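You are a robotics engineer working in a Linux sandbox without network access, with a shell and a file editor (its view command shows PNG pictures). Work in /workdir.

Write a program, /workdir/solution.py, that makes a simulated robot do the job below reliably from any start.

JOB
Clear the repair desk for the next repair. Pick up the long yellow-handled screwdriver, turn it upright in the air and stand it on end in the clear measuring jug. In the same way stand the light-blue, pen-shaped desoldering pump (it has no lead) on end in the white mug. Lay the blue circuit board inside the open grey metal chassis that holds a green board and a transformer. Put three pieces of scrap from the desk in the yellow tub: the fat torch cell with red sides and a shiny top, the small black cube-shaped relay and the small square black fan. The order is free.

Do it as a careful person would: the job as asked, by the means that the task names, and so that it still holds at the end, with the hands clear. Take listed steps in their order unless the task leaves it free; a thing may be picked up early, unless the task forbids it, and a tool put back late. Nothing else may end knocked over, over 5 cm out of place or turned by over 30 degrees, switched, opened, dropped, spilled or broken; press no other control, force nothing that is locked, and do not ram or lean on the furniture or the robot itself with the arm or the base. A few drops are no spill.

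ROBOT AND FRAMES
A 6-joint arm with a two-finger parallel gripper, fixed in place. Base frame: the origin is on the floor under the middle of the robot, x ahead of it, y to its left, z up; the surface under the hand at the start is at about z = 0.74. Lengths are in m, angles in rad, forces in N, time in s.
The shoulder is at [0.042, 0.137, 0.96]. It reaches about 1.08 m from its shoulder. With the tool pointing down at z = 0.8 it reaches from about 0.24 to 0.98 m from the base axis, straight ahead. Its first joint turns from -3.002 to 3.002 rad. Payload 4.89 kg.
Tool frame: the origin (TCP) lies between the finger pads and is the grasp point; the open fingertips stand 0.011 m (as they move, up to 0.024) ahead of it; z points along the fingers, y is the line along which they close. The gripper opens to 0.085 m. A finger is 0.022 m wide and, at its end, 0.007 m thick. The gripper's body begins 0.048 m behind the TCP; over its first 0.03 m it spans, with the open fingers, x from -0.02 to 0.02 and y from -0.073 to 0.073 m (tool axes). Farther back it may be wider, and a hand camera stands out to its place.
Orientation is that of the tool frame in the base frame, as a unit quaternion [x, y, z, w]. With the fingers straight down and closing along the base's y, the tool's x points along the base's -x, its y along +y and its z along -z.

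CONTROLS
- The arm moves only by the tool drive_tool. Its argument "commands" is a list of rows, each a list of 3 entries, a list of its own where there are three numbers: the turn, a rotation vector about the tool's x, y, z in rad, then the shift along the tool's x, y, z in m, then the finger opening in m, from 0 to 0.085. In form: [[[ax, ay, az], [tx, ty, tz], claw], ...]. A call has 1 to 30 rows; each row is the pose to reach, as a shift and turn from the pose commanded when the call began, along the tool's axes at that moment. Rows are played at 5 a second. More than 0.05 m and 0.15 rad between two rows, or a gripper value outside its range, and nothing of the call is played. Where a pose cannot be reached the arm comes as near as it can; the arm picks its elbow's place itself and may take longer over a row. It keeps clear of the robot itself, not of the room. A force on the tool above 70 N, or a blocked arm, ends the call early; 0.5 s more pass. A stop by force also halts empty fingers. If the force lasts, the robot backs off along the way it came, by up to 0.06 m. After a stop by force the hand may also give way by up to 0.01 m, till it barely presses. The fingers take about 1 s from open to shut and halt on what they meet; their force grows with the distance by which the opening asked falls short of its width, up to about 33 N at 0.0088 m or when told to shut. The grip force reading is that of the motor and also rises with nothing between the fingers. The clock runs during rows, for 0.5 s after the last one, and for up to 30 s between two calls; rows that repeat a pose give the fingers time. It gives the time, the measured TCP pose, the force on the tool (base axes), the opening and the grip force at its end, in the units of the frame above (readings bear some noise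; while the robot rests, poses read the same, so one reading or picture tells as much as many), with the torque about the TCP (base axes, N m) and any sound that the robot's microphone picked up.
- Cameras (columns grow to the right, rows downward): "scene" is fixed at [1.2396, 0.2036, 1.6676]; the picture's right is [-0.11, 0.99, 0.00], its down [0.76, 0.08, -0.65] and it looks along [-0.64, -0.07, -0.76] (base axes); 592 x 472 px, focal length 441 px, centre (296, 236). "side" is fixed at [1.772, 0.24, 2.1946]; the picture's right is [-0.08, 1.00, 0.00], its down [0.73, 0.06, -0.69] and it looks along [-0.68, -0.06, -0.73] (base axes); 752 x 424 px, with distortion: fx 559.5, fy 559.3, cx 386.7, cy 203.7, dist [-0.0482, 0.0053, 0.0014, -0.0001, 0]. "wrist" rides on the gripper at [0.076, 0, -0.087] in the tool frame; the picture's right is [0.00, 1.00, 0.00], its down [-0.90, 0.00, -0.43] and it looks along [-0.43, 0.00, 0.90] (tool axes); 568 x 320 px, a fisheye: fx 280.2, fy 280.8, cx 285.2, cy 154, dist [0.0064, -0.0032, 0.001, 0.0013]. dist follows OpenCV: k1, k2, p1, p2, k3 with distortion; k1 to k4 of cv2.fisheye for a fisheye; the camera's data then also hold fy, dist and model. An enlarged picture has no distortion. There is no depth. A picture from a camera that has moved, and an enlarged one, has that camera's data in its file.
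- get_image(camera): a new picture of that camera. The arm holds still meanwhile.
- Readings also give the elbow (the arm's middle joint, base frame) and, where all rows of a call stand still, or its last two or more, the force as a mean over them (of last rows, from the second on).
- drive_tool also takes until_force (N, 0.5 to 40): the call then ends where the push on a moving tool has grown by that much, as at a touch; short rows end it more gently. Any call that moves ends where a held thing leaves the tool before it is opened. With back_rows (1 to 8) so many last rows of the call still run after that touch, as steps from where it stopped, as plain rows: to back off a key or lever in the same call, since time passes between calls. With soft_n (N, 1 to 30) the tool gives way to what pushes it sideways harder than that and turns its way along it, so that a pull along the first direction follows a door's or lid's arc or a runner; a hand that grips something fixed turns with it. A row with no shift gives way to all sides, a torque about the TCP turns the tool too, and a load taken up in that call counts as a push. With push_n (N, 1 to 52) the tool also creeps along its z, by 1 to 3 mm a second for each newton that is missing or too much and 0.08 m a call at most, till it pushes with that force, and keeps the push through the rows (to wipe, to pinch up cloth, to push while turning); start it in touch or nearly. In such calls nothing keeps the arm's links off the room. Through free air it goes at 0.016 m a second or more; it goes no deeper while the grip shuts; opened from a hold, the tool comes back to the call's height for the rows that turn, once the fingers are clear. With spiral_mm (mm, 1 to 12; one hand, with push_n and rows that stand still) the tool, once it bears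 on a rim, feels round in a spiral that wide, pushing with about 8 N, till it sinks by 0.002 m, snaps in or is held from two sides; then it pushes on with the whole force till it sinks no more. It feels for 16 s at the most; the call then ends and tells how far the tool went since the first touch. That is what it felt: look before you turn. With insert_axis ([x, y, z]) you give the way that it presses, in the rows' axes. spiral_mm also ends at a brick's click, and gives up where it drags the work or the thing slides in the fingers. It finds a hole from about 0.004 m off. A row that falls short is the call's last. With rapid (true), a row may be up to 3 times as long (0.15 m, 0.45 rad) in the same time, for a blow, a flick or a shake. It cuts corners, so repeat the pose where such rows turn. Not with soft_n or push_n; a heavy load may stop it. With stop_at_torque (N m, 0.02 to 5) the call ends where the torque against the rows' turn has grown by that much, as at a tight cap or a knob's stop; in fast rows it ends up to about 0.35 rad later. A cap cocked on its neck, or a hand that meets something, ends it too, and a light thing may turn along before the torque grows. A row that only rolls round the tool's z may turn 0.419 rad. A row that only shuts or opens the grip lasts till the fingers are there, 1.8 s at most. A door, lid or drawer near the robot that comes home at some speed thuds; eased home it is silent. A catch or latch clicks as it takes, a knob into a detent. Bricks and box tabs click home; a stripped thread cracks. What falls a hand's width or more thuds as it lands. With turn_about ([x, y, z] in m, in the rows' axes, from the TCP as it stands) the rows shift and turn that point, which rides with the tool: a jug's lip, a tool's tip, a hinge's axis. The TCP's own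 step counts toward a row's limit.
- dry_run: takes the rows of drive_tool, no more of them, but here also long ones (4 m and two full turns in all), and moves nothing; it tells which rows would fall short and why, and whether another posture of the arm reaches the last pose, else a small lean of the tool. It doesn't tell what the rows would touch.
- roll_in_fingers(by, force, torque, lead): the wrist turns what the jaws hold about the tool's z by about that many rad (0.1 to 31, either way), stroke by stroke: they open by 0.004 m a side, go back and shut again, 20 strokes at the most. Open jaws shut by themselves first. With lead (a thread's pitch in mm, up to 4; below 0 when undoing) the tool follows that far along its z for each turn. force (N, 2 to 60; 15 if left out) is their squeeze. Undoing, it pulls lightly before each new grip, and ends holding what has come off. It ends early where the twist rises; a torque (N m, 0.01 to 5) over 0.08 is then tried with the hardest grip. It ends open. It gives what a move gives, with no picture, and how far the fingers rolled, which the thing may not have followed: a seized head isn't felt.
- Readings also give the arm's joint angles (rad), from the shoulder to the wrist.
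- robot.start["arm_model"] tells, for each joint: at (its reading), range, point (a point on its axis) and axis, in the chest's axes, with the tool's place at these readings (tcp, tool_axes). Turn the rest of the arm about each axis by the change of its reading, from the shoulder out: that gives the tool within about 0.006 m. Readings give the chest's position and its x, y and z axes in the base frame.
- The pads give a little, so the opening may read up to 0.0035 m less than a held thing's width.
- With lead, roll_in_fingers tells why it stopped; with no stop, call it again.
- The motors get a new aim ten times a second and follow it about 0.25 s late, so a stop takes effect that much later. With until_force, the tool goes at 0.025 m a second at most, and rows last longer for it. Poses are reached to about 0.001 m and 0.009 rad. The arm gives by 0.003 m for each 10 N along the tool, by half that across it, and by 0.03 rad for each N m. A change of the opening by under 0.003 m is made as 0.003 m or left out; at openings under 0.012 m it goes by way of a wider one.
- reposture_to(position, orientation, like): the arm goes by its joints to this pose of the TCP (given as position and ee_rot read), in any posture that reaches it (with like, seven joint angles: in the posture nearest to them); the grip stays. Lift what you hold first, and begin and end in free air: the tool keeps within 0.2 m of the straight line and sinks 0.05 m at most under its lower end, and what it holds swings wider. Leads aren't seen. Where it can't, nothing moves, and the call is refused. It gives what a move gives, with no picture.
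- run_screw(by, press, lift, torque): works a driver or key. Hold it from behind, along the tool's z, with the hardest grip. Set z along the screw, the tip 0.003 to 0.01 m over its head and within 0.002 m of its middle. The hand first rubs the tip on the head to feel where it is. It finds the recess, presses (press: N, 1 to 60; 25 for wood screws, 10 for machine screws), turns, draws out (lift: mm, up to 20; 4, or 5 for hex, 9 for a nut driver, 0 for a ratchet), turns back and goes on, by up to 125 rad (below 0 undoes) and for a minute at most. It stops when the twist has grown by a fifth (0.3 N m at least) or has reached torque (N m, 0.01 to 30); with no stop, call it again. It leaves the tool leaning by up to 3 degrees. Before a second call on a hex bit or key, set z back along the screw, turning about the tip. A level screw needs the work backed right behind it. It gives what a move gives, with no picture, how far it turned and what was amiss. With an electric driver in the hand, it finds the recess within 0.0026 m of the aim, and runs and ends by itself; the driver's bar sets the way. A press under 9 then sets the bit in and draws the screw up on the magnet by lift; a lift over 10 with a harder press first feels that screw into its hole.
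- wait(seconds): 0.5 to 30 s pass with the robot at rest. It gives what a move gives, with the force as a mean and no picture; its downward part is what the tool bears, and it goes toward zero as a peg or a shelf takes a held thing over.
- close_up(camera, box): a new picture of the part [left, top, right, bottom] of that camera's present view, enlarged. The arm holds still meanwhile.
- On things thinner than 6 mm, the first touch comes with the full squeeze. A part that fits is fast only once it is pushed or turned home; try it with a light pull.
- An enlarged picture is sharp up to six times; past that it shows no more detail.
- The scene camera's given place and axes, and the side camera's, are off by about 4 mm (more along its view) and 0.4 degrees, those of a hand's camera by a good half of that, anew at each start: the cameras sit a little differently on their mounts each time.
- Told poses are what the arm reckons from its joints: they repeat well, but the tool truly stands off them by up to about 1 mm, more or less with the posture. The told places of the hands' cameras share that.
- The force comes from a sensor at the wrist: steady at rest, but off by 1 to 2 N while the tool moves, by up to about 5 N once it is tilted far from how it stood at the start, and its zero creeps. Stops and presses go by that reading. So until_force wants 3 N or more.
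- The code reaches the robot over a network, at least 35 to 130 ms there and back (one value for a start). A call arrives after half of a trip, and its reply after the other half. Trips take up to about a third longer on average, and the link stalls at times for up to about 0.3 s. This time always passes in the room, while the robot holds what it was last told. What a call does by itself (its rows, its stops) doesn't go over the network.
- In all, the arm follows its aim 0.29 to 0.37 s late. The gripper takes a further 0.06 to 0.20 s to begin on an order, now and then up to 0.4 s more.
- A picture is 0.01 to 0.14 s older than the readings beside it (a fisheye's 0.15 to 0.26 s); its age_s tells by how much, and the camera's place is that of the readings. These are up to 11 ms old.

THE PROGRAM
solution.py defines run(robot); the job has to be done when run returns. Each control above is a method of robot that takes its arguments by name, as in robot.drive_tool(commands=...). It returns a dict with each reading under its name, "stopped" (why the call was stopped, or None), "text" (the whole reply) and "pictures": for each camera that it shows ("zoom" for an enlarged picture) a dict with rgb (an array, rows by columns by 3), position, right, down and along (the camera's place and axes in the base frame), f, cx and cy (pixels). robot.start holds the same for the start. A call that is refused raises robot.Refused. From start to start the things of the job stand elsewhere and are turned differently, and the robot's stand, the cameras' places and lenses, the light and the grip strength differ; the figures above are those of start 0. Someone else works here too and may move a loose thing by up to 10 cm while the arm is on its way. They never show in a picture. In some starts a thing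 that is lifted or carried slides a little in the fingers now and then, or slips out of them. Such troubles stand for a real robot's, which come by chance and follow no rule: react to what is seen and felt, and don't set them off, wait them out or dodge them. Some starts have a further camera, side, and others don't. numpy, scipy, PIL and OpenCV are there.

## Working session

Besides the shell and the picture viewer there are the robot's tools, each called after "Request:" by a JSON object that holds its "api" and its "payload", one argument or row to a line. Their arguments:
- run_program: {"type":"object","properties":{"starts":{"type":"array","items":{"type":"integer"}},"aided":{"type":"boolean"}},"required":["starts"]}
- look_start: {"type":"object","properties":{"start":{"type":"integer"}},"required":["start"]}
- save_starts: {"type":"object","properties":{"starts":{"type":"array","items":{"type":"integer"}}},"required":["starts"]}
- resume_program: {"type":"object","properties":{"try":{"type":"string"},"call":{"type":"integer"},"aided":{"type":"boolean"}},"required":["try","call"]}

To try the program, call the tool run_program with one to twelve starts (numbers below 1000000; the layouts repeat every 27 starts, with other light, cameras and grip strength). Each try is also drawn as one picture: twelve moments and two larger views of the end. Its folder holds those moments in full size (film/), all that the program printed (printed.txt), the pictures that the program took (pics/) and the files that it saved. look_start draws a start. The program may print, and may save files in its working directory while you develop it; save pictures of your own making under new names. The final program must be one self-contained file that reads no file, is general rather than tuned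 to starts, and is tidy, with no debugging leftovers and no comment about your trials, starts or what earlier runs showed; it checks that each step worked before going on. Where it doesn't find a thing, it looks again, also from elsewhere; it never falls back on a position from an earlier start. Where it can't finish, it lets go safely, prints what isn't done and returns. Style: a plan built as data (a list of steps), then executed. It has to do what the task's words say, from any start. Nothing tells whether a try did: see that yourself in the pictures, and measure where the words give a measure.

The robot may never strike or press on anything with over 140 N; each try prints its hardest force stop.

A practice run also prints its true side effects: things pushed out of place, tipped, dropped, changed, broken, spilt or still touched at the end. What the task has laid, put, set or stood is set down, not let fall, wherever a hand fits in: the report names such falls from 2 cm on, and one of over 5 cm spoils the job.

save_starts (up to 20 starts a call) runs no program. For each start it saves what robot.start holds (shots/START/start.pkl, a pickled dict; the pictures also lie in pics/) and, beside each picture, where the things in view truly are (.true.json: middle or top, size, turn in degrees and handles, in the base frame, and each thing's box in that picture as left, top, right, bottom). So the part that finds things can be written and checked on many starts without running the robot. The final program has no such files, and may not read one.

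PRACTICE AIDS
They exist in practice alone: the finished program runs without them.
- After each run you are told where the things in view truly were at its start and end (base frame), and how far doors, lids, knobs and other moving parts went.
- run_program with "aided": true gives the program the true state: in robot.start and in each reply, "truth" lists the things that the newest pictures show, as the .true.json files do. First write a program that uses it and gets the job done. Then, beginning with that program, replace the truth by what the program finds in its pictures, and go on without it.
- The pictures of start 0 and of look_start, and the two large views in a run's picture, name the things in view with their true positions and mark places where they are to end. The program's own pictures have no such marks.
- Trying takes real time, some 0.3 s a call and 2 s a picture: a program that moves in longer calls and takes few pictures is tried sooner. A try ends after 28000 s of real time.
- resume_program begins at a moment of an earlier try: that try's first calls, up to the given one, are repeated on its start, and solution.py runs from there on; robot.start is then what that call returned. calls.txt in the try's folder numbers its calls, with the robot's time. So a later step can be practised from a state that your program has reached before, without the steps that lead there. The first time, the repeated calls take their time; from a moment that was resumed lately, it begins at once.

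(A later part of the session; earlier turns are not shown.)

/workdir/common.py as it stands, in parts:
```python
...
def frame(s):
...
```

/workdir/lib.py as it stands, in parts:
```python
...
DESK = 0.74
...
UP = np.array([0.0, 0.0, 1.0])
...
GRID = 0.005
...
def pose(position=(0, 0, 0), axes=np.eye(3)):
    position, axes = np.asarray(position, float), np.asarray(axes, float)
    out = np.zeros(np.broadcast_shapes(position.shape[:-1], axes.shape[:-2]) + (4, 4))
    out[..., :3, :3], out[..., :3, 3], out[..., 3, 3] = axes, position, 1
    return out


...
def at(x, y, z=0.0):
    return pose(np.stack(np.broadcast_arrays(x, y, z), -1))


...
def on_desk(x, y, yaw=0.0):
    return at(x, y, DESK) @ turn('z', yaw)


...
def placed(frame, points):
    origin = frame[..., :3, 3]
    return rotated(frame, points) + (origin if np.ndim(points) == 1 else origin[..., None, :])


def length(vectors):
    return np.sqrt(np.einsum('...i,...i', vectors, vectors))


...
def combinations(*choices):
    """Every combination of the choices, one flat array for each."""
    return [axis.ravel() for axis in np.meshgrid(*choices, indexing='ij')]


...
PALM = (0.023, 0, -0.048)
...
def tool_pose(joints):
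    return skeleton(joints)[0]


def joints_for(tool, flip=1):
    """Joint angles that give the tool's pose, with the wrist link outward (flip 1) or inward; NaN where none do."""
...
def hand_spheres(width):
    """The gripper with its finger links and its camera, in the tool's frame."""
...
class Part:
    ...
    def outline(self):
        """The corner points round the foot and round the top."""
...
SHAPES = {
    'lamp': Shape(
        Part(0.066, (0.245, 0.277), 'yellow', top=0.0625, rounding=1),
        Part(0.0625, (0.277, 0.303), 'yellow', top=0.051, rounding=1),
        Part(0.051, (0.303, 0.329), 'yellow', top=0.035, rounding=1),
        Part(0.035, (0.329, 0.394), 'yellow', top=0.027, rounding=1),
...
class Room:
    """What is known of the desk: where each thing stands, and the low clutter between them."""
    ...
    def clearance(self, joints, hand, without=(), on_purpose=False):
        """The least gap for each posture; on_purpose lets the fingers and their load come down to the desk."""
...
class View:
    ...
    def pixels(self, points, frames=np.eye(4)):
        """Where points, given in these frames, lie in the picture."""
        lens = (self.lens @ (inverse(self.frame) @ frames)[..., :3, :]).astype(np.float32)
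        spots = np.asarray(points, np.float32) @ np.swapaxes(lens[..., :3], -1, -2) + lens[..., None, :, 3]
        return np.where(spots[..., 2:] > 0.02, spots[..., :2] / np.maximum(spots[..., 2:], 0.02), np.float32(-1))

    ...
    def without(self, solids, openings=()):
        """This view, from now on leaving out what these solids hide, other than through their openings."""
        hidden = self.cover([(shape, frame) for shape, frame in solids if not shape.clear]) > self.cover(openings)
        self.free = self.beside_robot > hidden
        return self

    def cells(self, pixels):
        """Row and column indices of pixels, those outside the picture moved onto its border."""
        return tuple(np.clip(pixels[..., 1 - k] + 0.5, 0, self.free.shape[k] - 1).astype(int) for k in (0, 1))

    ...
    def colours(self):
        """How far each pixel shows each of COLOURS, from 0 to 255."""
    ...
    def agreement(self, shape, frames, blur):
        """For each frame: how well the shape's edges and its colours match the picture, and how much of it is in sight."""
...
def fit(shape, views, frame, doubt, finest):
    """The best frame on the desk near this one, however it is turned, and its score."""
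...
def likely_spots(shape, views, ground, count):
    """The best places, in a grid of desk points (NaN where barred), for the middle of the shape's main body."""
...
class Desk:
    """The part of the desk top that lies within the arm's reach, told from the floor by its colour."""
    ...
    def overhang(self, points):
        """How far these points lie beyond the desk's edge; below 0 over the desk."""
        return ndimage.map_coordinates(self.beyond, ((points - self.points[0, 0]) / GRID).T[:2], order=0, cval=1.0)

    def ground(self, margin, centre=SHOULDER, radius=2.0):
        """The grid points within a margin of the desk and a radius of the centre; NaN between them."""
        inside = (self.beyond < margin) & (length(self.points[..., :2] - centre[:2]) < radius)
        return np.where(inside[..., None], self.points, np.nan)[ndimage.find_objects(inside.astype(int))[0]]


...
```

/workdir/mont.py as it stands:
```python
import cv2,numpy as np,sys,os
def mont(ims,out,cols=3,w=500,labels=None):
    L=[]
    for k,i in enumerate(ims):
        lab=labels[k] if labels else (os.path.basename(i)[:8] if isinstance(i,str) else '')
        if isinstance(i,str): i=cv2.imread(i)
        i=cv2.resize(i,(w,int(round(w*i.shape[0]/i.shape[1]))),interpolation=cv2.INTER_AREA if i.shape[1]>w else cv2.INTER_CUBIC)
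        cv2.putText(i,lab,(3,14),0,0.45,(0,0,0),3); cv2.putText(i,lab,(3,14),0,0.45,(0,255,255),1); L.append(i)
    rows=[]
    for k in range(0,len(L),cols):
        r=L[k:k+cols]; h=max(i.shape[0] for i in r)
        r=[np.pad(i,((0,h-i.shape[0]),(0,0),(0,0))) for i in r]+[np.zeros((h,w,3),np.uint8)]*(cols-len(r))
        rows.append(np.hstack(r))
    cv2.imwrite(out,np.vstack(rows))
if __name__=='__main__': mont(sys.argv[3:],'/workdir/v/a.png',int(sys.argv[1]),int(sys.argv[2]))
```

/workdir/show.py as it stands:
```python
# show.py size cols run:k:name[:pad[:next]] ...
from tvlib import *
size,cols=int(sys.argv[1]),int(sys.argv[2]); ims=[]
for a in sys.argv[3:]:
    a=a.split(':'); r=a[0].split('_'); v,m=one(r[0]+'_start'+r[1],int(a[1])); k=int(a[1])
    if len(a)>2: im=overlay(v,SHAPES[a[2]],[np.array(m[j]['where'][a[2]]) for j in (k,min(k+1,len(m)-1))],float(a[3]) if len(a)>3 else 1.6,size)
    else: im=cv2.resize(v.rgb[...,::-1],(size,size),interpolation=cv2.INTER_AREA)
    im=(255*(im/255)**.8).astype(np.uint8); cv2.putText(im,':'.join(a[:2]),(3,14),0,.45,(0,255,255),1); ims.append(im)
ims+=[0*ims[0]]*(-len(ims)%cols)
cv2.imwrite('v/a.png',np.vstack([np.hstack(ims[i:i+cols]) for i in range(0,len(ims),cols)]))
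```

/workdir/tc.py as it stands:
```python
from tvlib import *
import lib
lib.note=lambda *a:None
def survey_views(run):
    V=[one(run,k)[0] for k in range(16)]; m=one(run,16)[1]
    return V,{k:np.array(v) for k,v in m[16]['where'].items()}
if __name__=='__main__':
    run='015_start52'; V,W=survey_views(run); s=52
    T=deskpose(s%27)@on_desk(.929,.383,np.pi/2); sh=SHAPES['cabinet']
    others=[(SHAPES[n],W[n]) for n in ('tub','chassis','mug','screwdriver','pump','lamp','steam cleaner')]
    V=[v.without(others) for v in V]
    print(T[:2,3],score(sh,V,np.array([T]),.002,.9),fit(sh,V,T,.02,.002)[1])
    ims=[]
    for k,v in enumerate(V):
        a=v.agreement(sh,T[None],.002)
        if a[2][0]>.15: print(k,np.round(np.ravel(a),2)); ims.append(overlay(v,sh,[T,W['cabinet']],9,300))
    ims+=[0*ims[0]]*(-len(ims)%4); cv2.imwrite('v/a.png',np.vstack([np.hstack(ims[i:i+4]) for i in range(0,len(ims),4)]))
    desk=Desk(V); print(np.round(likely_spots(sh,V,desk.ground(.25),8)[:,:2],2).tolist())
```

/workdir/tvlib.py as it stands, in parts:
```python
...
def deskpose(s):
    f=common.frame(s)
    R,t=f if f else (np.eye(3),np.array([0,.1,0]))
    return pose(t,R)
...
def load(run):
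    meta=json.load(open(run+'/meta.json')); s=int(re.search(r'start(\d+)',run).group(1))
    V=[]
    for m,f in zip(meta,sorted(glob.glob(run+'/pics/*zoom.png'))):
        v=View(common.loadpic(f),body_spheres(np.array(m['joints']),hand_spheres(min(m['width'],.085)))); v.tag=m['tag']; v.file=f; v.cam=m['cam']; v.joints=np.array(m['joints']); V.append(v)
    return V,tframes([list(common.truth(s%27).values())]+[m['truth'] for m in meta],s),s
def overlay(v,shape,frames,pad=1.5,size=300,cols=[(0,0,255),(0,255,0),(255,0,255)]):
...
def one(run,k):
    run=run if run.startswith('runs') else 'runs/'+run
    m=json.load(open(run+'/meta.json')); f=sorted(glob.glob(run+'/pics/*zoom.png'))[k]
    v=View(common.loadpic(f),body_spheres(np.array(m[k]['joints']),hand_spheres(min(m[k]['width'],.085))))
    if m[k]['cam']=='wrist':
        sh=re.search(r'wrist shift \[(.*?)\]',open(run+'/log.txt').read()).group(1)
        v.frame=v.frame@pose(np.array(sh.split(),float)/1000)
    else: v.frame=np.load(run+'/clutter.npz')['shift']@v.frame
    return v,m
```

Request:
{"api": "run_program", "payload": {
  "starts": [79,42,46,48,53,29,31,32],
  "aided": true
}}

```text
start 79: the program ran to its end; ended at 486 s after 228 calls; force stops 1, the hardest at 75 N; side effects: none; picture: runs/018_start79/film.png
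truly, at the start (base frame, m): red torch cell middle [0.188, 0.434, 0.771], turned 115.0 degrees; flat cell tub middle [0.892, 0.25, 0.78], turned 137.0 degrees; blunt flat screwdriver middle [0.254, 0.339, 0.75], turned -135.0 degrees; jug top [0.638, 0.452, 0.744], turned -45.0 degrees; desoldering pump middle [0.053, 0.536, 0.75], turned -137.0 degrees; test mug top [0.373, 0.256, 0.747], turned -31.0 degrees; circuit board middle [0.706, 0.257, 0.747], turned 157.0 degrees; open receiver chassis middle [0.513, 0.089, 0.772], turned -130.0 degrees; relay middle [0.715, 0.633, 0.752], turned 136.0 degrees; salvaged fan middle [0.824, 0.387, 0.75], turned -175.0 degrees; ring choke middle [0.693, 0.045, 0.747], turned 139.0 degrees; yellow clamp lamp top switch middle [0.869, 0.184, 1.153], turned to -0.0 degrees (shut 0.0, open 44.0); thick copper wire spool middle [0.806, 0.005, 0.77], turned 4.0 degrees
truly, at the end (base frame, m): red torch cell middle [0.851, 0.287, 0.795], turned -130.0 degrees; flat cell tub middle [0.87, 0.262, 0.78], turned 139.0 degrees; blunt flat screwdriver middle [0.639, 0.461, 0.83], turned -124.0 degrees; jug top [0.637, 0.452, 0.744], turned -45.0 degrees; desoldering pump middle [0.357, 0.236, 0.836], turned 57.0 degrees; circuit board middle [0.436, 0.077, 0.751], turned 135.0 degrees; open receiver chassis middle [0.513, 0.089, 0.772], turned -130.0 degrees; relay middle [0.905, 0.236, 0.756], turned 53.0 degrees; salvaged fan middle [0.857, 0.264, 0.754], turned -105.0 degrees; yellow clamp lamp top switch middle [0.869, 0.184, 1.153], turned to -0.0 degrees (shut 0.0, open 44.0)
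truly, parts that move: yellow clamp lamp top switch turns from 0 (shut) to 44 (open) degrees: -0 at the start, -0 to -0 on the way, -0 at the end; capacitor tester test button slides from 0 (shut) to 3 (open) mm: -0 at the start, -0 to -0 on the way, -0 at the end; remote tester power switch turns from 0 (shut) to 44 (open) degrees: -0 at the start, -0 to -0 on the way, -0 at the end; second salvaged fan rotor turns from 0 (shut) to 360 (open) degrees: -0 at the start, -0 to -0 on the way, -0 at the end; open-backed remote power button slides from 0 (shut) to 3 (open) mm: -0 at the start, -0 to -0 on the way, -0 at the end; repair desk right drawer slides from 0 (shut) to 390 (open) mm: 0 at the start, 0 to 0 on the way, 0 at the end; capacitor discharger discharge button slides from 0 (shut) to 3 (open) mm: -0 at the start, -0 to -0 on the way, -0 at the end

start 42: the program ran to its end; ended at 409 s after 192 calls; force stops 0; side effects: none; picture: runs/018_start42/film.png
truly, at the start (base frame, m): red torch cell middle [0.245, 0.483, 0.771], turned 119.0 degrees; flat cell tub middle [0.768, 0.206, 0.78], turned 29.0 degrees; blunt flat screwdriver middle [0.18, 0.416, 0.75], turned -23.0 degrees; jug top [0.697, 0.335, 0.744], turned -134.0 degrees; desoldering pump middle [0.013, 0.452, 0.75], turned -57.0 degrees; circuit board middle [0.772, 0.513, 0.747], turned -132.0 degrees; open receiver chassis middle [0.562, 0.088, 0.772], turned -37.0 degrees; relay middle [0.697, 0.544, 0.752], turned 97.0 degrees; salvaged fan middle [0.977, 0.433, 0.75], turned -29.0 degrees; measuring jug middle [0.687, 0.325, 0.812], turned -134.0 degrees; yellow clamp lamp top switch middle [0.905, 0.148, 1.153], turned to -0.0 degrees (shut 0.0, open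 44.0); test mug middle [0.305, 0.205, 0.787], turned 87.0 degrees; ring choke middle [0.728, 0.009, 0.747], turned 139.0 degrees; pliers middle [0.448, 0.34, 0.748], turned -45.0 degrees; stubby screwdriver middle [0.523, 0.382, 0.756], turned -35.0 degrees; remote tester power switch middle [0.555, 0.429, 0.771], turned to -0.0 degrees (shut 0.0, open 44.0)
truly, at the end (base frame, m): red torch cell middle [0.77, 0.177, 0.794], turned 13.0 degrees; flat cell tub middle [0.768, 0.206, 0.78], turned 29.0 degrees; blunt flat screwdriver middle [0.734, 0.316, 0.844], turned 150.0 degrees; jug top [0.698, 0.335, 0.744], turned -135.0 degrees; desoldering pump middle [0.301, 0.212, 0.837], turned -85.0 degrees; test mug top [0.304, 0.187, 0.747], turned 87.0 degrees; circuit board middle [0.589, 0.007, 0.751], turned -125.0 degrees; open receiver chassis middle [0.562, 0.088, 0.772], turned -37.0 degrees; relay middle [0.775, 0.219, 0.776], turned -105.0 degrees; salvaged fan middle [0.77, 0.218, 0.754], turned -62.0 degrees; yellow clamp lamp top switch middle [0.905, 0.148, 1.153], turned to -0.0 degrees (shut 0.0, open 44.0)
truly, parts that move: yellow clamp lamp top switch turns from 0 (shut) to 44 (open) degrees: -0 at the start, -0 to -0 on the way, -0 at the end; remote tester power switch turns from 0 (shut) to 44 (open) degrees: -0 at the start, -0 to -0 on the way, -0 at the end; capacitor tester test button slides from 0 (shut) to 3 (open) mm: -0 at the start, -0 to -0 on the way, -0 at the end; bench power supply power switch turns from 0 (shut) to 44 (open) degrees: -0 at the start, -0 to -0 on the way, -0 at the end; second salvaged fan rotor turns from 0 (shut) to 360 (open) degrees: 0 at the start, 0 to 3.5 on the way, 3.2 at the end; capacitor discharger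 discharge button slides from 0 (shut) to 3 (open) mm: -0 at the start, -0 to -0 on the way, -0 at the end; open-backed remote power button slides from 0 (shut) to 3 (open) mm: -0 at the start, -0 to -0 on the way, -0 at the end; repair desk right drawer slides from 0 (shut) to 390 (open) mm: 0 at the start, 0 to 0 on the way, 0 at the end

start 46: the program ran to its end; ended at 466 s after 215 calls; force stops 0; side effects: none; picture: runs/018_start46/film.png
truly, at the start (base frame, m): red torch cell middle [0.392, 0.058, 0.771], turned 72.0 degrees; flat cell tub middle [0.75, -0.36, 0.78], turned -90.0 degrees; blunt flat screwdriver middle [0.469, 0.01, 0.75], turned 180.0 degrees; jug top [0.858, -0.214, 0.744], turned 177.0 degrees; desoldering pump middle [0.505, 0.163, 0.75], turned 161.0 degrees; circuit board middle [0.869, -0.389, 0.747], turned -148.0 degrees; open receiver chassis middle [0.435, -0.324, 0.772], turned 97.0 degrees; relay middle [0.944, -0.092, 0.752], turned -9.0 degrees; salvaged fan middle [1.036, -0.327, 0.75], turned -9.0 degrees; yellow penlight cell middle [0.646, 0.135, 0.759], turned -152.0 degrees; open-backed remote middle [0.67, 0.09, 0.751], turned -152.0 degrees; test mug middle [0.51, -0.091, 0.787], turned 80.0 degrees; open-backed remote power button middle [0.703, 0.028, 0.764], slid to -0.0 (shut 0.0, open 0.003); relay middle [0.72, 0.22, 0.752], turned -70.0 degrees
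truly, at the end (base frame, m): red torch cell middle [0.746, -0.323, 0.791], turned 119.0 degrees; flat cell tub middle [0.75, -0.359, 0.78], turned -90.0 degrees; blunt flat screwdriver middle [0.877, -0.248, 0.844], turned 117.0 degrees; jug top [0.858, -0.214, 0.744], turned 177.0 degrees; desoldering pump middle [0.495, -0.131, 0.837], turned 51.0 degrees; circuit board middle [0.476, -0.26, 0.752], turned 6.0 degrees; open receiver chassis middle [0.435, -0.324, 0.772], turned 97.0 degrees; relay middle [0.752, -0.372, 0.776], turned -41.0 degrees; salvaged fan middle [0.764, -0.368, 0.754], turned -3.0 degrees
truly, parts that move: open-backed remote power button slides from 0 (shut) to 3 (open) mm: -0 at the start, -0 to -0 on the way, -0 at the end; yellow clamp lamp top switch turns from 0 (shut) to 44 (open) degrees: -0 at the start, -0 to -0 on the way, -0 at the end; second salvaged fan rotor turns from 0 (shut) to 360 (open) degrees: -0 at the start, -0 to 0.2 on the way, 0.2 at the end; remote tester power switch turns from 0 (shut) to 44 (open) degrees: -0 at the start, -0 to -0 on the way, -0 at the end; capacitor discharger discharge button slides from 0 (shut) to 3 (open) mm: -0 at the start, -0 to -0 on the way, -0 at the end; repair desk right drawer slides from 0 (shut) to 390 (open) mm: 0 at the start, 0 to 0 on the way, 0 at the end

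start 48: the program ran to its end; ended at 2075 s after 1196 calls; force stops 0; side effects: none; picture: runs/018_start48/film.png
truly, at the start (base frame, m): red torch cell middle [0.047, 0.549, 0.771], turned 45.0 degrees; flat cell tub middle [0.554, 0.336, 0.78], turned -49.0 degrees; blunt flat screwdriver middle [0.169, 0.401, 0.75], turned -48.0 degrees; jug top [0.741, 0.443, 0.744], turned -50.0 degrees; desoldering pump middle [-0.001, 0.43, 0.75], turned -75.0 degrees; test mug top [0.262, 0.262, 0.747], turned -45.0 degrees; circuit board middle [0.864, 0.216, 0.747], turned -48.0 degrees; open receiver chassis middle [0.456, 0.124, 0.772], turned -37.0 degrees; relay middle [0.68, 0.651, 0.752], turned -49.0 degrees; salvaged fan middle [0.906, 0.497, 0.75], turned 13.0 degrees; yellow penlight cell middle [0.22, 0.552, 0.759], turned -107.0 degrees; relay middle [0.212, 0.665, 0.752], turned -25.0 degrees; blue torch cell middle [0.141, 0.806, 0.771], turned -45.0 degrees; medium capacitor middle [0.286, 0.704, 0.76], turned -45.0 degrees; open-backed remote middle [0.269, 0.537, 0.751], turned -107.0 degrees; large capacitor middle [0.332, 0.672, 0.762], turned -45.0 degrees
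truly, at the end (base frame, m): red torch cell middle [0.047, 0.549, 0.771], turned 45.0 degrees; flat cell tub middle [0.554, 0.336, 0.78], turned -49.0 degrees; blunt flat screwdriver middle [0.169, 0.401, 0.75], turned -48.0 degrees; jug top [0.741, 0.443, 0.744], turned -50.0 degrees; desoldering pump middle [0.245, 0.281, 0.837], turned -43.0 degrees; circuit board middle [0.864, 0.216, 0.747], turned -48.0 degrees; open receiver chassis middle [0.456, 0.124, 0.772], turned -37.0 degrees; relay middle [0.68, 0.651, 0.752], turned -49.0 degrees; salvaged fan middle [0.906, 0.497, 0.75], turned 13.0 degrees
truly, parts that move: capacitor tester test button slides from 0 (shut) to 3 (open) mm: -0 at the start, -0 to -0 on the way, -0 at the end; bench power supply power switch turns from 0 (shut) to 44 (open) degrees: -0 at the start, -0 to -0 on the way, -0 at the end; yellow clamp lamp top switch turns from 0 (shut) to 44 (open) degrees: -0 at the start, -0 to -0 on the way, -0 at the end; open-backed remote power button slides from 0 (shut) to 3 (open) mm: -0 at the start, -0 to -0 on the way, -0 at the end; repair desk right drawer slides from 0 (shut) to 390 (open) mm: 0 at the start, 0 to 0 on the way, 0 at the end; repair desk left drawer slides from 0 (shut) to 390 (open) mm: 0 at the start, 0 to 0 on the way, 0 at the end; remote tester power switch turns from 0 (shut) to 44 (open) degrees: -0 at the start, -0 to -0 on the way, -0 at the end; capacitor discharger discharge button slides from 0 (shut) to 3 (open) mm: -0 at the start, -0 to -0 on the way, -0 at the end
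Not done: put the board in the chassis (the board is not to be found).
Not done: put the fan in the tub (the tub is not to be found).
Not done: put the cell in the tub (the tub is not to be found).
Not done: put the relay in the tub (the tub is not to be found).
Not done: stand the screwdriver in the jug (the jug is not to be found).

start 53: the program ran to its end; ended at 1353 s after 198 calls; force stops 0; side effects: none; picture: runs/018_start53/film.png
truly, at the start (base frame, m): red torch cell middle [0.275, 0.664, 0.771], turned 129.0 degrees; flat cell tub middle [0.75, 0.311, 0.78], turned -45.0 degrees; blunt flat screwdriver middle [0.258, 0.424, 0.75], turned 144.0 degrees; jug top [0.673, 0.487, 0.744], turned -45.0 degrees; desoldering pump middle [0.243, 0.278, 0.75], turned 148.0 degrees; circuit board middle [0.928, 0.251, 0.747], turned 31.0 degrees; open receiver chassis middle [0.535, 0.163, 0.772], turned 34.0 degrees; relay middle [0.919, 0.395, 0.752], turned 108.0 degrees; salvaged fan middle [0.76, 0.644, 0.75], turned 88.0 degrees; yellow clamp lamp top switch middle [0.905, 0.219, 1.153], turned to -0.0 degrees (shut 0.0, open 44.0); ring choke middle [0.728, 0.08, 0.747], turned 139.0 degrees; test mug middle [0.38, 0.284, 0.787], turned -45.0 degrees; speaker driver middle [0.85, 0.147, 0.757], turned -84.0 degrees; measuring jug middle [0.684, 0.477, 0.812], turned -45.0 degrees; thick copper wire spool middle [0.842, 0.04, 0.77], turned 4.0 degrees; stubby screwdriver middle [0.523, 0.453, 0.756], turned -35.0 degrees
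truly, at the end (base frame, m): red torch cell middle [0.275, 0.664, 0.771], turned 129.0 degrees; flat cell tub middle [0.75, 0.311, 0.78], turned -45.0 degrees; blunt flat screwdriver middle [0.258, 0.424, 0.75], turned 144.0 degrees; jug top [0.673, 0.487, 0.744], turned -45.0 degrees; desoldering pump middle [0.243, 0.278, 0.75], turned 148.0 degrees; circuit board middle [0.928, 0.251, 0.747], turned 31.0 degrees; open receiver chassis middle [0.535, 0.163, 0.772], turned 34.0 degrees; relay middle [0.919, 0.395, 0.752], turned 108.0 degrees; salvaged fan middle [0.76, 0.644, 0.75], turned 88.0 degrees
truly, parts that move: yellow clamp lamp top switch turns from 0 (shut) to 44 (open) degrees: -0 at the start, -0 to -0 on the way, -0 at the end
Not done: put the board in the chassis (the chassis is not to be found).
Not done: put the fan in the tub (the tub is not to be found).
Not done: put the cell in the tub (the tub is not to be found).
Not done: put the relay in the tub (the tub is not to be found).
Not done: stand the screwdriver in the jug (the jug is not to be found).
Not done: stand the pump in the mug (the mug is not to be found).

start 29: the program ran to its end; ended at 1164 s after 590 calls; force stops 0; side effects: none; picture: runs/018_start29/film.png
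truly, at the start (base frame, m): red torch cell middle [0.197, 0.628, 0.771], turned -21.0 degrees; flat cell tub middle [0.695, 0.244, 0.78], turned -145.0 degrees; blunt flat screwdriver middle [0.254, 0.339, 0.75], turned -135.0 degrees; jug top [0.638, 0.452, 0.744], turned -45.0 degrees; desoldering pump middle [0.123, 0.512, 0.75], turned -135.0 degrees; circuit board middle [0.88, 0.208, 0.747], turned 137.0 degrees; open receiver chassis middle [0.499, 0.112, 0.772], turned 44.0 degrees; relay middle [0.72, 0.543, 0.752], turned 51.0 degrees; salvaged fan middle [0.821, 0.418, 0.75], turned -58.0 degrees; test mug middle [0.371, 0.283, 0.787], turned 134.0 degrees; yellow penlight cell middle [0.291, 0.552, 0.759], turned -107.0 degrees; pliers middle [0.412, 0.376, 0.748], turned -45.0 degrees; open-backed remote power button middle [0.406, 0.517, 0.764], slid to -0.0 (shut 0.0, open 0.003); open-backed remote middle [0.339, 0.537, 0.751], turned -107.0 degrees; stubby screwdriver middle [0.488, 0.417, 0.756], turned -35.0 degrees; remote tester power switch middle [0.52, 0.464, 0.771], turned to -0.0 degrees (shut 0.0, open 44.0)
truly, at the end (base frame, m): red torch cell middle [0.699, 0.249, 0.78], turned -117.0 degrees; flat cell tub middle [0.695, 0.244, 0.78], turned -145.0 degrees; blunt flat screwdriver middle [0.632, 0.448, 0.831], turned 44.0 degrees; jug top [0.639, 0.454, 0.744], turned -46.0 degrees; desoldering pump middle [0.38, 0.287, 0.825], turned -83.0 degrees; test mug top [0.383, 0.27, 0.747], turned 134.0 degrees; circuit board middle [0.571, 0.117, 0.752], turned -51.0 degrees; open receiver chassis middle [0.499, 0.112, 0.772], turned 45.0 degrees; relay middle [0.72, 0.543, 0.752], turned 51.0 degrees; salvaged fan middle [0.7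, 0.248, 0.754], turned -54.0 degrees
truly, parts that move: open-backed remote power button slides from 0 (shut) to 3 (open) mm: -0 at the start, -0 to -0 on the way, -0 at the end; remote tester power switch turns from 0 (shut) to 44 (open) degrees: -0 at the start, -0 to -0 on the way, -0 at the end; capacitor tester test button slides from 0 (shut) to 3 (open) mm: -0 at the start, -0 to -0 on the way, -0 at the end; yellow clamp lamp top switch turns from 0 (shut) to 44 (open) degrees: -0 at the start, -0 to -0 on the way, -0 at the end; second salvaged fan rotor turns from 0 (shut) to 360 (open) degrees: -0 at the start, -0 to 25.8 on the way, 25.8 at the end; capacitor discharger discharge button slides from 0 (shut) to 3 (open) mm: -0 at the start, -0 to -0 on the way, -0 at the end; bench power supply power switch turns from 0 (shut) to 44 (open) degrees: -0 at the start, -0 to -0 on the way, -0 at the end; bench power supply voltage knob turns from -90 (shut) to 90 (open) degrees: -90 at the start, -90 to -90 on the way, -90 at the end
Not done: put the relay in the tub (the relay is not to be found).

start 31: the program ran to its end; ended at 410 s after 197 calls; force stops 0; side effects: none; picture: runs/018_start31/film.png
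truly, at the start (base frame, m): red torch cell middle [0.328, 0.105, 0.771], turned 104.0 degrees; flat cell tub middle [0.778, -0.35, 0.78], turned 83.0 degrees; blunt flat screwdriver middle [0.419, 0.06, 0.75], turned 180.0 degrees; jug top [0.771, -0.132, 0.744], turned -90.0 degrees; desoldering pump middle [0.406, 0.239, 0.75], turned 158.0 degrees; test mug top [0.426, -0.019, 0.747], turned -105.0 degrees; circuit board middle [0.912, -0.107, 0.747], turned -173.0 degrees; open receiver chassis middle [0.43, -0.285, 0.772], turned -95.0 degrees; relay middle [0.962, 0.004, 0.752], turned 177.0 degrees; salvaged fan middle [0.974, -0.273, 0.75], turned 26.0 degrees; yellow clamp lamp top switch middle [0.745, -0.485, 1.153], turned to -0.0 degrees (shut 0.0, open 44.0); ring choke middle [0.522, -0.459, 0.747], turned 94.0 degrees; thick copper wire spool middle [0.573, -0.567, 0.77], turned -41.0 degrees; speaker driver middle [0.655, -0.497, 0.757], turned -129.0 degrees; medium capacitor middle [0.661, -0.591, 0.76], turned 46.0 degrees; circuit board middle [0.407, -0.682, 0.747], turned 0.0 degrees
truly, at the end (base frame, m): red torch cell middle [0.778, -0.336, 0.794], turned 168.0 degrees; flat cell tub middle [0.778, -0.35, 0.78], turned 83.0 degrees; blunt flat screwdriver middle [0.777, -0.127, 0.83], turned -153.0 degrees; jug top [0.77, -0.132, 0.744], turned -90.0 degrees; desoldering pump middle [0.407, -0.036, 0.836], turned 46.0 degrees; circuit board middle [0.374, -0.341, 0.751], turned 167.0 degrees; open receiver chassis middle [0.43, -0.285, 0.772], turned -95.0 degrees; relay middle [0.773, -0.366, 0.776], turned -7.0 degrees; salvaged fan middle [0.78, -0.336, 0.754], turned -73.0 degrees; yellow clamp lamp top switch middle [0.745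, -0.485, 1.153], turned to -0.0 degrees (shut 0.0, open 44.0)
truly, parts that move: yellow clamp lamp top switch turns from 0 (shut) to 44 (open) degrees: -0 at the start, -0 to -0 on the way, -0 at the end; capacitor tester test button slides from 0 (shut) to 3 (open) mm: -0 at the start, -0 to -0 on the way, -0 at the end; bench power supply power switch turns from 0 (shut) to 44 (open) degrees: -0 at the start, -0 to -0 on the way, -0 at the end; bench power supply voltage knob turns from -90 (shut) to 90 (open) degrees: -90 at the start, -90 to -90 on the way, -90 at the end; remote tester power switch turns from 0 (shut) to 44 (open) degrees: -0 at the start, -0 to -0 on the way, -0 at the end; second salvaged fan rotor turns from 0 (shut) to 360 (open) degrees: 0 at the start, -5 to 0 on the way, -5 at the end; capacitor discharger discharge button slides from 0 (shut) to 3 (open) mm: -0 at the start, -0 to -0 on the way, -0 at the end; open-backed remote power button slides from 0 (shut) to 3 (open) mm: -0 at the start, -0 to -0 on the way, -0 at the end

start 32: the program ran to its end; ended at 380 s after 177 calls; force stops 0; side effects: none; picture: runs/018_start32/film.png
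truly, at the start (base frame, m): red torch cell middle [0.262, -0.135, 0.771], turned 92.0 degrees; flat cell tub middle [0.662, -0.473, 0.78], turned 84.0 degrees; blunt flat screwdriver middle [0.369, -0.09, 0.75], turned 180.0 degrees; jug top [0.721, -0.282, 0.744], turned -90.0 degrees; desoldering pump middle [0.338, 0.181, 0.75], turned 78.0 degrees; test mug top [0.402, 0.009, 0.747], turned 175.0 degrees; circuit board middle [0.758, -0.633, 0.747], turned -87.0 degrees; open receiver chassis middle [0.327, -0.384, 0.772], turned -78.0 degrees; relay middle [0.821, -0.444, 0.752], turned 16.0 degrees; salvaged fan middle [0.916, -0.498, 0.75], turned 65.0 degrees; ring choke middle [0.472, -0.609, 0.747], turned 94.0 degrees; thick copper wire spool middle [0.523, -0.717, 0.77], turned -41.0 degrees; yellow clamp lamp top switch middle [0.695, -0.635, 1.153], turned to -0.0 degrees (shut 0.0, open 44.0); speaker driver middle [0.605, -0.647, 0.757], turned -129.0 degrees; circuit board middle [0.357, -0.832, 0.747], turned 0.0 degrees
truly, at the end (base frame, m): red torch cell middle [0.666, -0.43, 0.792], turned -12.0 degrees; flat cell tub middle [0.662, -0.472, 0.78], turned 84.0 degrees; blunt flat screwdriver middle [0.729, -0.28, 0.83], turned 168.0 degrees; jug top [0.72, -0.282, 0.744], turned -90.0 degrees; desoldering pump middle [0.398, 0.035, 0.837], turned -73.0 degrees; test mug top [0.402, 0.009, 0.747], turned 175.0 degrees; circuit board middle [0.292, -0.45, 0.752], turned -176.0 degrees; open receiver chassis middle [0.327, -0.384, 0.772], turned -78.0 degrees; relay middle [0.658, -0.471, 0.776], turned 134.0 degrees; salvaged fan middle [0.672, -0.479, 0.754], turned 84.0 degrees; yellow clamp lamp top switch middle [0.695, -0.635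, 1.153], turned to -0.0 degrees (shut 0.0, open 44.0)
truly, parts that move: yellow clamp lamp top switch turns from 0 (shut) to 44 (open) degrees: -0 at the start, -0 to -0 on the way, -0 at the end; capacitor tester test button slides from 0 (shut) to 3 (open) mm: -0 at the start, -0 to -0 on the way, -0 at the end; bench power supply power switch turns from 0 (shut) to 44 (open) degrees: -0 at the start, -0 to -0 on the way, -0 at the end; bench power supply voltage knob turns from -90 (shut) to 90 (open) degrees: -90 at the start, -90 to -90 on the way, -90 at the end; remote tester power switch turns from 0 (shut) to 44 (open) degrees: -0 at the start, -0 to -0 on the way, -0 at the end; second salvaged fan rotor turns from 0 (shut) to 360 (open) degrees: 0 at the start, 0 to 0 on the way, -0 at the end; open-backed remote power button slides from 0 (shut) to 3 (open) mm: -0 at the start, -0 to -0 on the way, -0 at the end; repair desk right drawer slides from 0 (shut) to 390 (open) mm: 0 at the start, 0 to 0 on the way, 0 at the end
```

```bash
cd /workdir; for s in 48 53 29; do echo == $s; head -19 runs/018_start$s/log.txt | cut -d' ' -f2- | sed 's/0\././g' | cut -c1-110; done; python3 lg.py 018_79
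```

```text
== 48
#-1 LEAN .100
#15 wrist shift [-.578 2.255 -.531] [.624]
#15 cand tub [[[.552 .336] .627]]
#15 cand chassis [[[.456 .124] .479]]
#15 cand mug [[[.262 .263] .602]]
#15 cand screwdriver [[[.168 .402] .712]]
#15 cand pump [[[-.003 .431] .647]]
#15 cand lamp [[[.803 .188] .539]]
#15 cand steam cleaner [[[.968 .318] .476]]
#15 cand cabinet [[[.522 -.288] .271] [[-.085 .318] .260] [[.599 -.366] .258]]
#15 cand jug [[[.740 .442] .475]]
#15 cand board [[[.865 .226] .362] [[.145 .840] .214]]
#15 cand cell [[[.045 .550] .584]]
#15 cand fan [[[.906 .498] .338] [[-.303 1.080] .181] [[.398 .428] .153]]
#15 cand relay [[[.680 .653] .579] [[-.117 .856] .309] [[.284 .708] .308]]
#15 near chassis 0 []
#15 near chassis 0 []
#15 near chassis 0 []
#31 cand chassis [[[.455 .125] .492]]
== 53
#-1 LEAN .100
#15 wrist shift [-.144 -.344 -1.612] [.579]
#15 cand tub [[[.747 .309] .675]]
#15 cand chassis [[[.759 -.141] .163]]
#15 cand mug [[[.367 .294] .651]]
#15 cand screwdriver [[[.259 .420] .636]]
#15 cand pump [[[.243 .275] .571]]
#15 cand lamp [[[.907 .221] .564]]
#15 cand steam cleaner [[[1.071 .350] .426]]
#15 cand cabinet [[[.381 -.011] .202] [[.424 -.054] .195] [[.486 -.115] .182]]
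#15 cand jug [[[.672 .483] .441]]
#15 cand board [[[.927 .249] .519]]
#15 cand cell [[[.276 .662] .390]]
#15 cand fan [[[.760 .641] .409] [[.504 .462] .187] [[.574 .225] .186]]
#15 cand relay [[[.919 .392] .587] [[.924 .082] .388] [[.393 .740] .281]]
#19 cand chassis [[[.534 .162] .546]]
#19 near chassis 0 []
#19 near chassis 0 []
#19 near chassis 0 []
== 29
#-1 LEAN .100
#15 wrist shift [-.957 1.143 5.3] [.687]
#15 cand tub [[[.694 .243] .606]]
#15 cand chassis [[[.500 .113] .434]]
#15 cand mug [[[.383 .269] .400]]
#15 cand screwdriver [[[.254 .338] .648]]
#15 cand pump [[[.123 .512] .595]]
#15 cand lamp [[[.874 .188] .513]]
#15 cand steam cleaner [[[1.039 .318] .485]]
#15 cand cabinet [[[.603 .859] .409]]
#15 cand jug [[[.637 .450] .493]]
#15 cand board [[[.880 .207] .480]]
#15 cand cell [[[.196 .627] .556]]
#15 cand fan [[[.821 .417] .414] [[-.231 1.077] .185]]
#15 cand relay [[[.479 .422] .295] [[-.045 .854] .288] [[.460 .431] .280]]
#16 near chassis 1 [[[.500 .112] .581]]
#17 near board 1 [[[.880 .208] .597]]
#17   grasp [.479 .000 -.878] .082 .579 .659
#18 track board [1.000] [-.525 .328] .590
== 018_start79 lean 0.100 bo115 fa198 ce252 re329 tu366 sc425 pu480 bo480 fa480 ce480 re480 tu480 sc480 pu480
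#15 cand cabinet [[[.537 -.234] .259] [[.046 .276] .243] [[.363 -.061] .227]]
#22 load board [-.327 3.4 .518] [-.009 -.014 .006] .540 .453 .054
#26 SLIDE tub 4.2 .719 [-.039 .023]
#29 slid [1.200 -2.400 -.100]
#31 grasp [.366 .000 -.931] .083 .201 4.6
#31 grasp [-.366 -.000 -.931] .083 .226 3.1
#31 grasp [.124 -.070 -.990] .083 .853 3.3
#31 grasp [-.124 .070 -.990] .083 .882 3.3
#35 placing 3.0 [-.017 .000 .046] [-.008 .112 .994] .002 [-.376 -.109 -.920]
#48 SLIDE tub 1.828 .894 [-.078 .045]
#51 slid [1.300 -1.400 -1.800]
#57 load relay [-1.943 .977 2.703] [-.001 -.009 .008] .708 .617 .030
#58 load relay [.263 .110 .638] [.027 .017 .016] .709 .571 .030
#61 SLIDE tub inf .519 [.093 -.056]
#64 slid [.800 -2.200 -.900]
#64 stop 363.4 the arm fell short [18.4 -7.1 -65.1] [.797 .254 .848] .027
#64 stop 365.0 row 3: the force on the tool passed its limit at 75 N (the [5.1 -4.1 -6.3] [.794 .256 .850] .027
#64 SETBACK 366.2 row 3: the force on the tool passed its limit at 75 N (the readings are from after the stop) now the measured one
#64 stop 370.8 the arm fell short [-.800 .200 -.300] [.666 .392 1.075] .027
#64 SETBACK 372.1 the arm fell short
#71 load screwdriver [2.479 .509 -.907] [-.015 .013 .006] .706 .374 .024
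#71 placing 2.327 [-.004 .010 .105] [-1.000 .000 -.000] .012 [-.983 .006 -.184]
#73 load screwdriver [-2.120 .677 5.4] [.003 -.008 -.002] .603 .414 .024
#86 load pump [1.493 -.885 -5.1] [.000 -.003 -.003] .586 .375 .019
```

```bash
cd /workdir && python3 - <<'E'
s=open('tvlib.py').read()
s=s.replace("        v.frame=v.frame@pose(np.array(sh.split(),float)/1000)\n","        v.frame=v.frame@pose(np.array(sh.split(),float)/1000); v.beside_robot[int(v.pixels([PALM],tool_pose(np.array(m[k]['joints'])))[0,1]):]=0\n")
open('tvlib.py','w').write(s)
E
cat > tc2.py <<'E'
from tc import *
ims=[]
for run in ['018_start48','018_start53','018_start79','018_start29']:
    s=int(run.split('start')[1]); V,W=survey_views(run)
    T=deskpose(s%27)@on_desk(.929,.383,np.pi/2); sh=SHAPES['cabinet']
    others=[(SHAPES[n],W[n]) for n in ('tub','chassis','mug','screwdriver','pump','lamp','steam cleaner') if n in W]
    desk=Desk(V); V=[v.without(others) for v in V]; g=desk.ground(.25); ins=~np.isnan(g[...,0]); P=g[ins]; row=[]
    print(run,fit(sh,V,T,.02,.002)[1],T[:2,3],np.round(likely_spots(sh,V,g,8)[:,:2],2).tolist())
    M=[]
    for h in (.053,.133,.213):
        vo=si=0
        for v in V:
            c=v.cells(v.pixels(P+h*UP)); vo=vo+v.colours[(*c,2)]/255*v.free[c]; si=si+v.free[c]
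        m=np.zeros(ins.shape); m[ins]=vo/(si+.2+.08*16); M.append(m)
    for m in (np.min(M,0),):
        im=cv2.applyColorMap((np.clip(m/.7,0,1)*255).astype(np.uint8),cv2.COLORMAP_JET)
        o=np.nanmin(g,(0,1)); q=((placed(T,sh.parts[0].outline()[0])-o)/GRID)[:,1::-1].astype(np.int32); cv2.polylines(im,[q],True,(255,255,255),1)
        q=((placed(deskpose(s%27),[[.18,-.6,0],[1,-.6,0],[1,1.18,0],[.18,1.18,0]])-o)/GRID)[:,1::-1].astype(np.int32); cv2.polylines(im,[q],True,(0,255,0),1)
        e=((desk.points[np.abs(desk.beyond)<.006]-o)/GRID).astype(int); im[e[:,0],e[:,1]]=0
        row.append(cv2.resize(im,(280,280)))
    for k in sorted(range(16),key=lambda k:-V[k].agreement(sh,T[None],.002)[2][0])[:1]+[max(range(12,16),key=lambda k:V[k].agreement(sh,T[None],.002)[2][0])]: row.append(overlay(V[k],sh,[T],9,280))
    ims.append(np.vstack(row))
cv2.imwrite('v/a.png',np.hstack(ims))
E
python3 tc2.py
```

```text
018_start48 0.3454964465271219 [0.52750166 0.85701342] [[0.63, -0.34], [0.7, 0.92], [-0.32, 0.61], [0.96, -0.14], [-0.2, 0.48], [0.01, 0.28], [0.82, -0.27], [1.0, 0.55]]
018_start53 0.2918255003347501 [0.63356768 0.89236876] [[0.43, -0.06], [0.82, 0.91], [0.1, 0.26], [0.63, -0.32], [0.4, 1.08]]
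018_start79 0.32216458283738986 [0.59821234 0.85701342] [[0.74, 0.88], [0.38, -0.05], [0.1, 0.27], [0.47, -0.14], [0.62, -0.3], [-0.15, 0.56], [0.38, -0.28], [0.25, -0.17]]
018_start29 0.4025942827824087 [0.59821234 0.85701342] [[0.71, 0.78], [0.36, 1.03], [0.42, 1.12], [0.78, 0.92], [0.57, 0.8], [-0.28, 0.61]]
```

View /workdir/v/a.png

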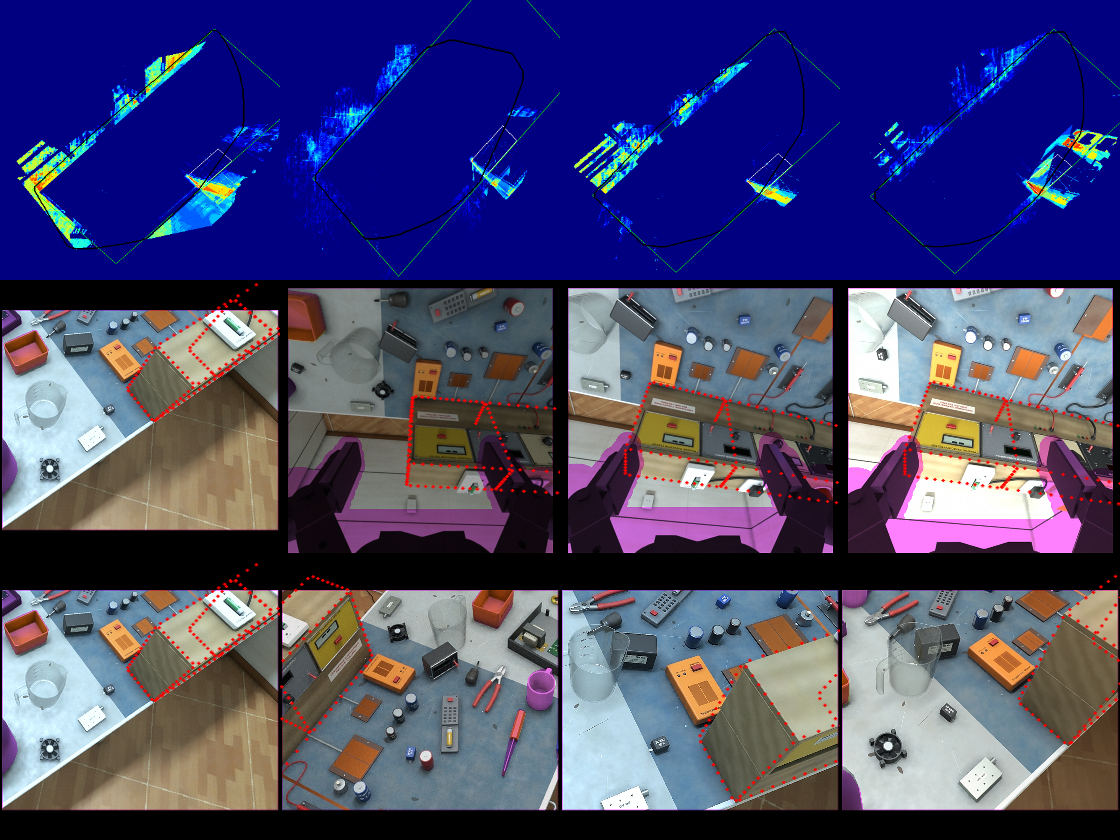

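```bash
cd /workdir && cat > te.py <<'E'
from tc import *
for run in sorted(glob.glob('runs/01[258]_*')):
    s=int(run.split('start')[1]); V,W=survey_views(run); D=deskpose(s%27); o=[]
    x,y=combinations(np.arange(.22,.8,.02),np.arange(-.5,.1,.02)); G=placed(D,np.c_[x,y,0*x+DESK]); M=placed(D,np.c_[x,y+.7,0*x+DESK])
    for VV in (V[:12],V[12:]):
        r=[]
        for P in (G,M):
            px=np.concatenate([v.rgb[c][v.free[c]>0] for v in VV for c in [v.cells(v.pixels(P))]]); r.append(np.percentile(px,60,axis=0).astype(int).tolist())
        px=np.concatenate([v.rgb[v.free>0][::50] for v in VV]).mean(1)
        o.append('%s %s %s'%(r[0],r[1],np.percentile(px,(25,50,85)).astype(int).tolist()))
    print(run[5:].replace('start',''),' | '.join(o).replace(', ',','))
E
python3 te.py; python3 - <<'E'
from tc import *
V,W=survey_views('018_start29'); T=on_desk(.72,.543,np.radians(51)); sh=SHAPES['relay']; desk=Desk(V)
V=[v.without([(SHAPES[n],W[n]) for n in W if n!='relay']) for v in V]
print(fit(sh,V,T,.004,.002)[1],desk.overhang(T[None,:3,3])); S=likely_spots(sh,V,desk.ground(.04),400); d=length(S-T[:3,3]); print(len(S),d.argmin(),d.min())
ims=[]
for k,v in enumerate(V):
    a=v.agreement(sh,T[None],.002)
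    if a[2][0]>.15: print(k,np.round(np.ravel(a),2)); ims.append(overlay(v,sh,[T],3,200))
cv2.imwrite('v/a.png',np.hstack(ims))
E
```

```text
012_0 [216,226,219] [128,153,166] [124,155,227] | [162,177,174] [113,143,159] [92,131,191]
012_1 [197,199,196] [117,135,147] [109,134,199] | [163,181,186] [109,140,161] [91,127,185]
012_25 [192,204,205] [107,129,145] [106,130,201] | [179,184,178] [110,133,145] [88,124,189]
012_6 [184,189,185] [103,120,132] [99,122,185] | [227,253,253] [148,191,215] [131,173,249]
015_33 [178,192,195] [98,121,138] [102,126,192] | [174,192,196] [99,127,145] [93,120,170]
015_34 [145,157,155] [85,106,118] [84,107,155] | [160,171,168] [95,119,133] [94,114,177]
015_37 [187,201,201] [111,135,150] [105,131,194] | [201,214,210] [118,146,159] [121,141,211]
015_38 [198,203,200] [112,131,145] [107,132,198] | [157,167,168] [99,123,139] [78,114,175]
015_41 [165,167,161] [100,116,126] [93,116,168] | [167,163,152] [120,128,128] [75,112,181]
015_43 [172,173,167] [96,110,119] [92,117,174] | [158,168,167] [106,130,145] [86,121,181]
015_44 [239,243,235] [137,159,173] [133,163,241] | [179,185,183] [98,118,130] [77,110,181]
015_52 [216,230,231] [118,143,159] [121,150,228] | [169,173,170] [98,116,123] [73,107,175]
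018_29 [251,253,253] [146,174,191] [139,171,251] | [183,190,180] [113,136,147] [86,124,194]
018_31 [178,186,187] [102,122,137] [98,122,187] | [197,196,185] [112,129,137] [91,121,196]
018_32 [194,206,202] [107,129,140] [107,132,202] | [180,189,181] [99,121,131] [83,114,189]
018_42 [192,196,198] [110,128,146] [107,131,198] | [159,167,164] [103,124,136] [88,109,148]
018_46 [204,230,238] [115,149,172] [119,146,223] | [248,253,242] [160,187,199] [125,174,253]
018_48 [210,223,218] [118,143,156] [114,143,212] | [176,205,214] [110,148,174] [108,138,212]
018_53 [116,124,121] [68,83,91] [64,81,124] | [165,173,169] [104,125,137] [83,118,175]
018_79 [171,185,190] [93,114,131] [94,117,182] | [179,207,218] [100,135,161] [96,128,208]
0.522157991503177 [-0.20506097]
59 53 0.012806248474923655
3 [0.46 0.69 0.79]
5 [0.61 0.62 1.  ]
6 [0.55 0.42 1.  ]
8 [0.66 0.45 1.  ]
9 [0.7  0.44 1.  ]
10 [0.62 0.51 1.  ]
11 [0.5  0.41 1.  ]
14 [0.62 0.8  1.  ]
15 [0.76 0.77 1.  ]
```

View /workdir/v/a.png

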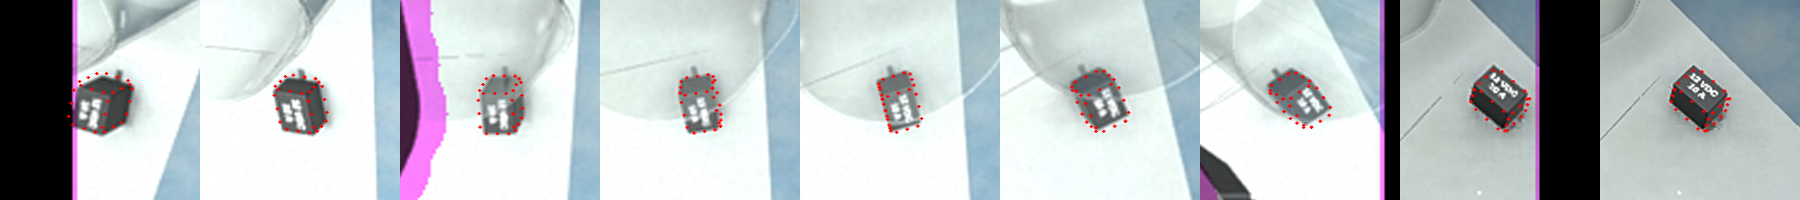

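```bash
cd /workdir && grep -E "#6[0-7] " runs/018_start79/log.txt | cut -d' ' -f2- | sed 's/0\././g' | cut -c1-140; awk '$2>335 && $2<375' runs/018_start79/calls.txt | tr '\n' ';'; python3 - <<'E'
from tvlib import *
m=json.load(open('runs/018_start79/meta.json'))
room=Room(); room.where={k:np.array(v) for k,v in m[64]['where'].items()}
J=np.array(m[64]['joints']); T=tool_pose(J); np.set_printoptions(precision=3,suppress=True)
print(J,T[:3],room.where['lamp'][:3,3])
E=at(.093,-.056)@T
for b in (0,.02,.04,.07): print(b,(E@at(0,0,-b))[:3,3],room.clearance(joints_for(E@at(0,0,-b)),hand_spheres(.027),('tub','cell','fan','relay')))
print([(k,t['centre']) for k in range(60,70) for t in m[k]['truth'] if t['name']=='flat cell tub'])
E
python3 show.py 330 3 018_79:61 018_79:64 018_79:65
```

```text
#60 done? relay .476 [.030 -.012 .034] [-.969 .246 -.009]
#60 DONE relay 329.8
#61 near tub 1 [[[.777 .319] .617]]
#61 SLIDE tub inf .519 [.093 -.056]
#62 track tub [.796] [-1.388 -.261] .636
#63 track tub [.763] [-.223 .285] .772
#64 track tub [.465] [.051 .549] .820
#64 shut tub .003 [1.100 -1.400 -.600]
#64 slid [.800 -2.200 -.900]
#64 stop 363.4 the arm fell short [18.4 -7.1 -65.1] [.797 .254 .848] .027
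#64 stop 365.0 stopped in row 3: the force on the tool passed its limit at 75 N (the  [5.1 -4.1 -6.3] [.794 .256 .850] .027
#64 SETBACK 366.2 stopped in row 3: the force on the tool passed its limit at 75 N (the readings are from after the stop); the commanded pos
#64 DONE tub 366.2
#64 stop 37.8 the arm fell short [-.800 .200 -.300] [.666 .392 1.075] .027
#64 SETBACK 372.1 the arm fell short
#65 near jug 1 [[[.634 .453] .531]]
#66 near screwdriver 1 [[[.253 .339] .781]]
#66   grasp [.199 .000 -.980] .047 .385 .988
#67 track screwdriver [.714] [-.548 2.407] .755
151 335.5 s drive_tool;152 339.7 s drive_tool;153 343.7 s drive_tool;154 343.8 s close_up;155 346.5 s drive_tool;156 346.6 s close_up;157 348.9 s drive_tool;158 348.9 s close_up;159 350.8 s drive_tool;160 352.0 s drive_tool;161 358.3 s drive_tool;162 361.0 s drive_tool;163 363.4 s drive_tool;164 365.0 s drive_tool;165 366.2 s drive_tool;166 370.8 s drive_tool;167 372.1 s drive_tool;[ 0.394  0.768  1.573  2.648  2.121 -2.112] [[ 0.609 -0.661  0.439  0.735]
 [-0.538 -0.75  -0.384  0.289]
 [ 0.583 -0.002 -0.813  0.826]] [0.87 0.19 0.74]
0 [0.828 0.233 0.826] [0.009]
0.02 [0.819 0.24  0.843] [-0.007]
0.04 [0.811 0.248 0.859] [-0.012]
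0.07 [0.797 0.26  0.883] [0.006]
[(60, [0.777, 0.318, 0.78]), (61, [0.777, 0.318, 0.78]), (62, [0.777, 0.318, 0.78]), (63, [0.777, 0.318, 0.78]), (64, [0.777, 0.318, 0.78]), (65, [0.87, 0.262, 0.78]), (66, [0.87, 0.262, 0.78]), (67, [0.87, 0.262, 0.78]), (68, [0.87, 0.262, 0.78]), (69, [0.87, 0.262, 0.78])]
```

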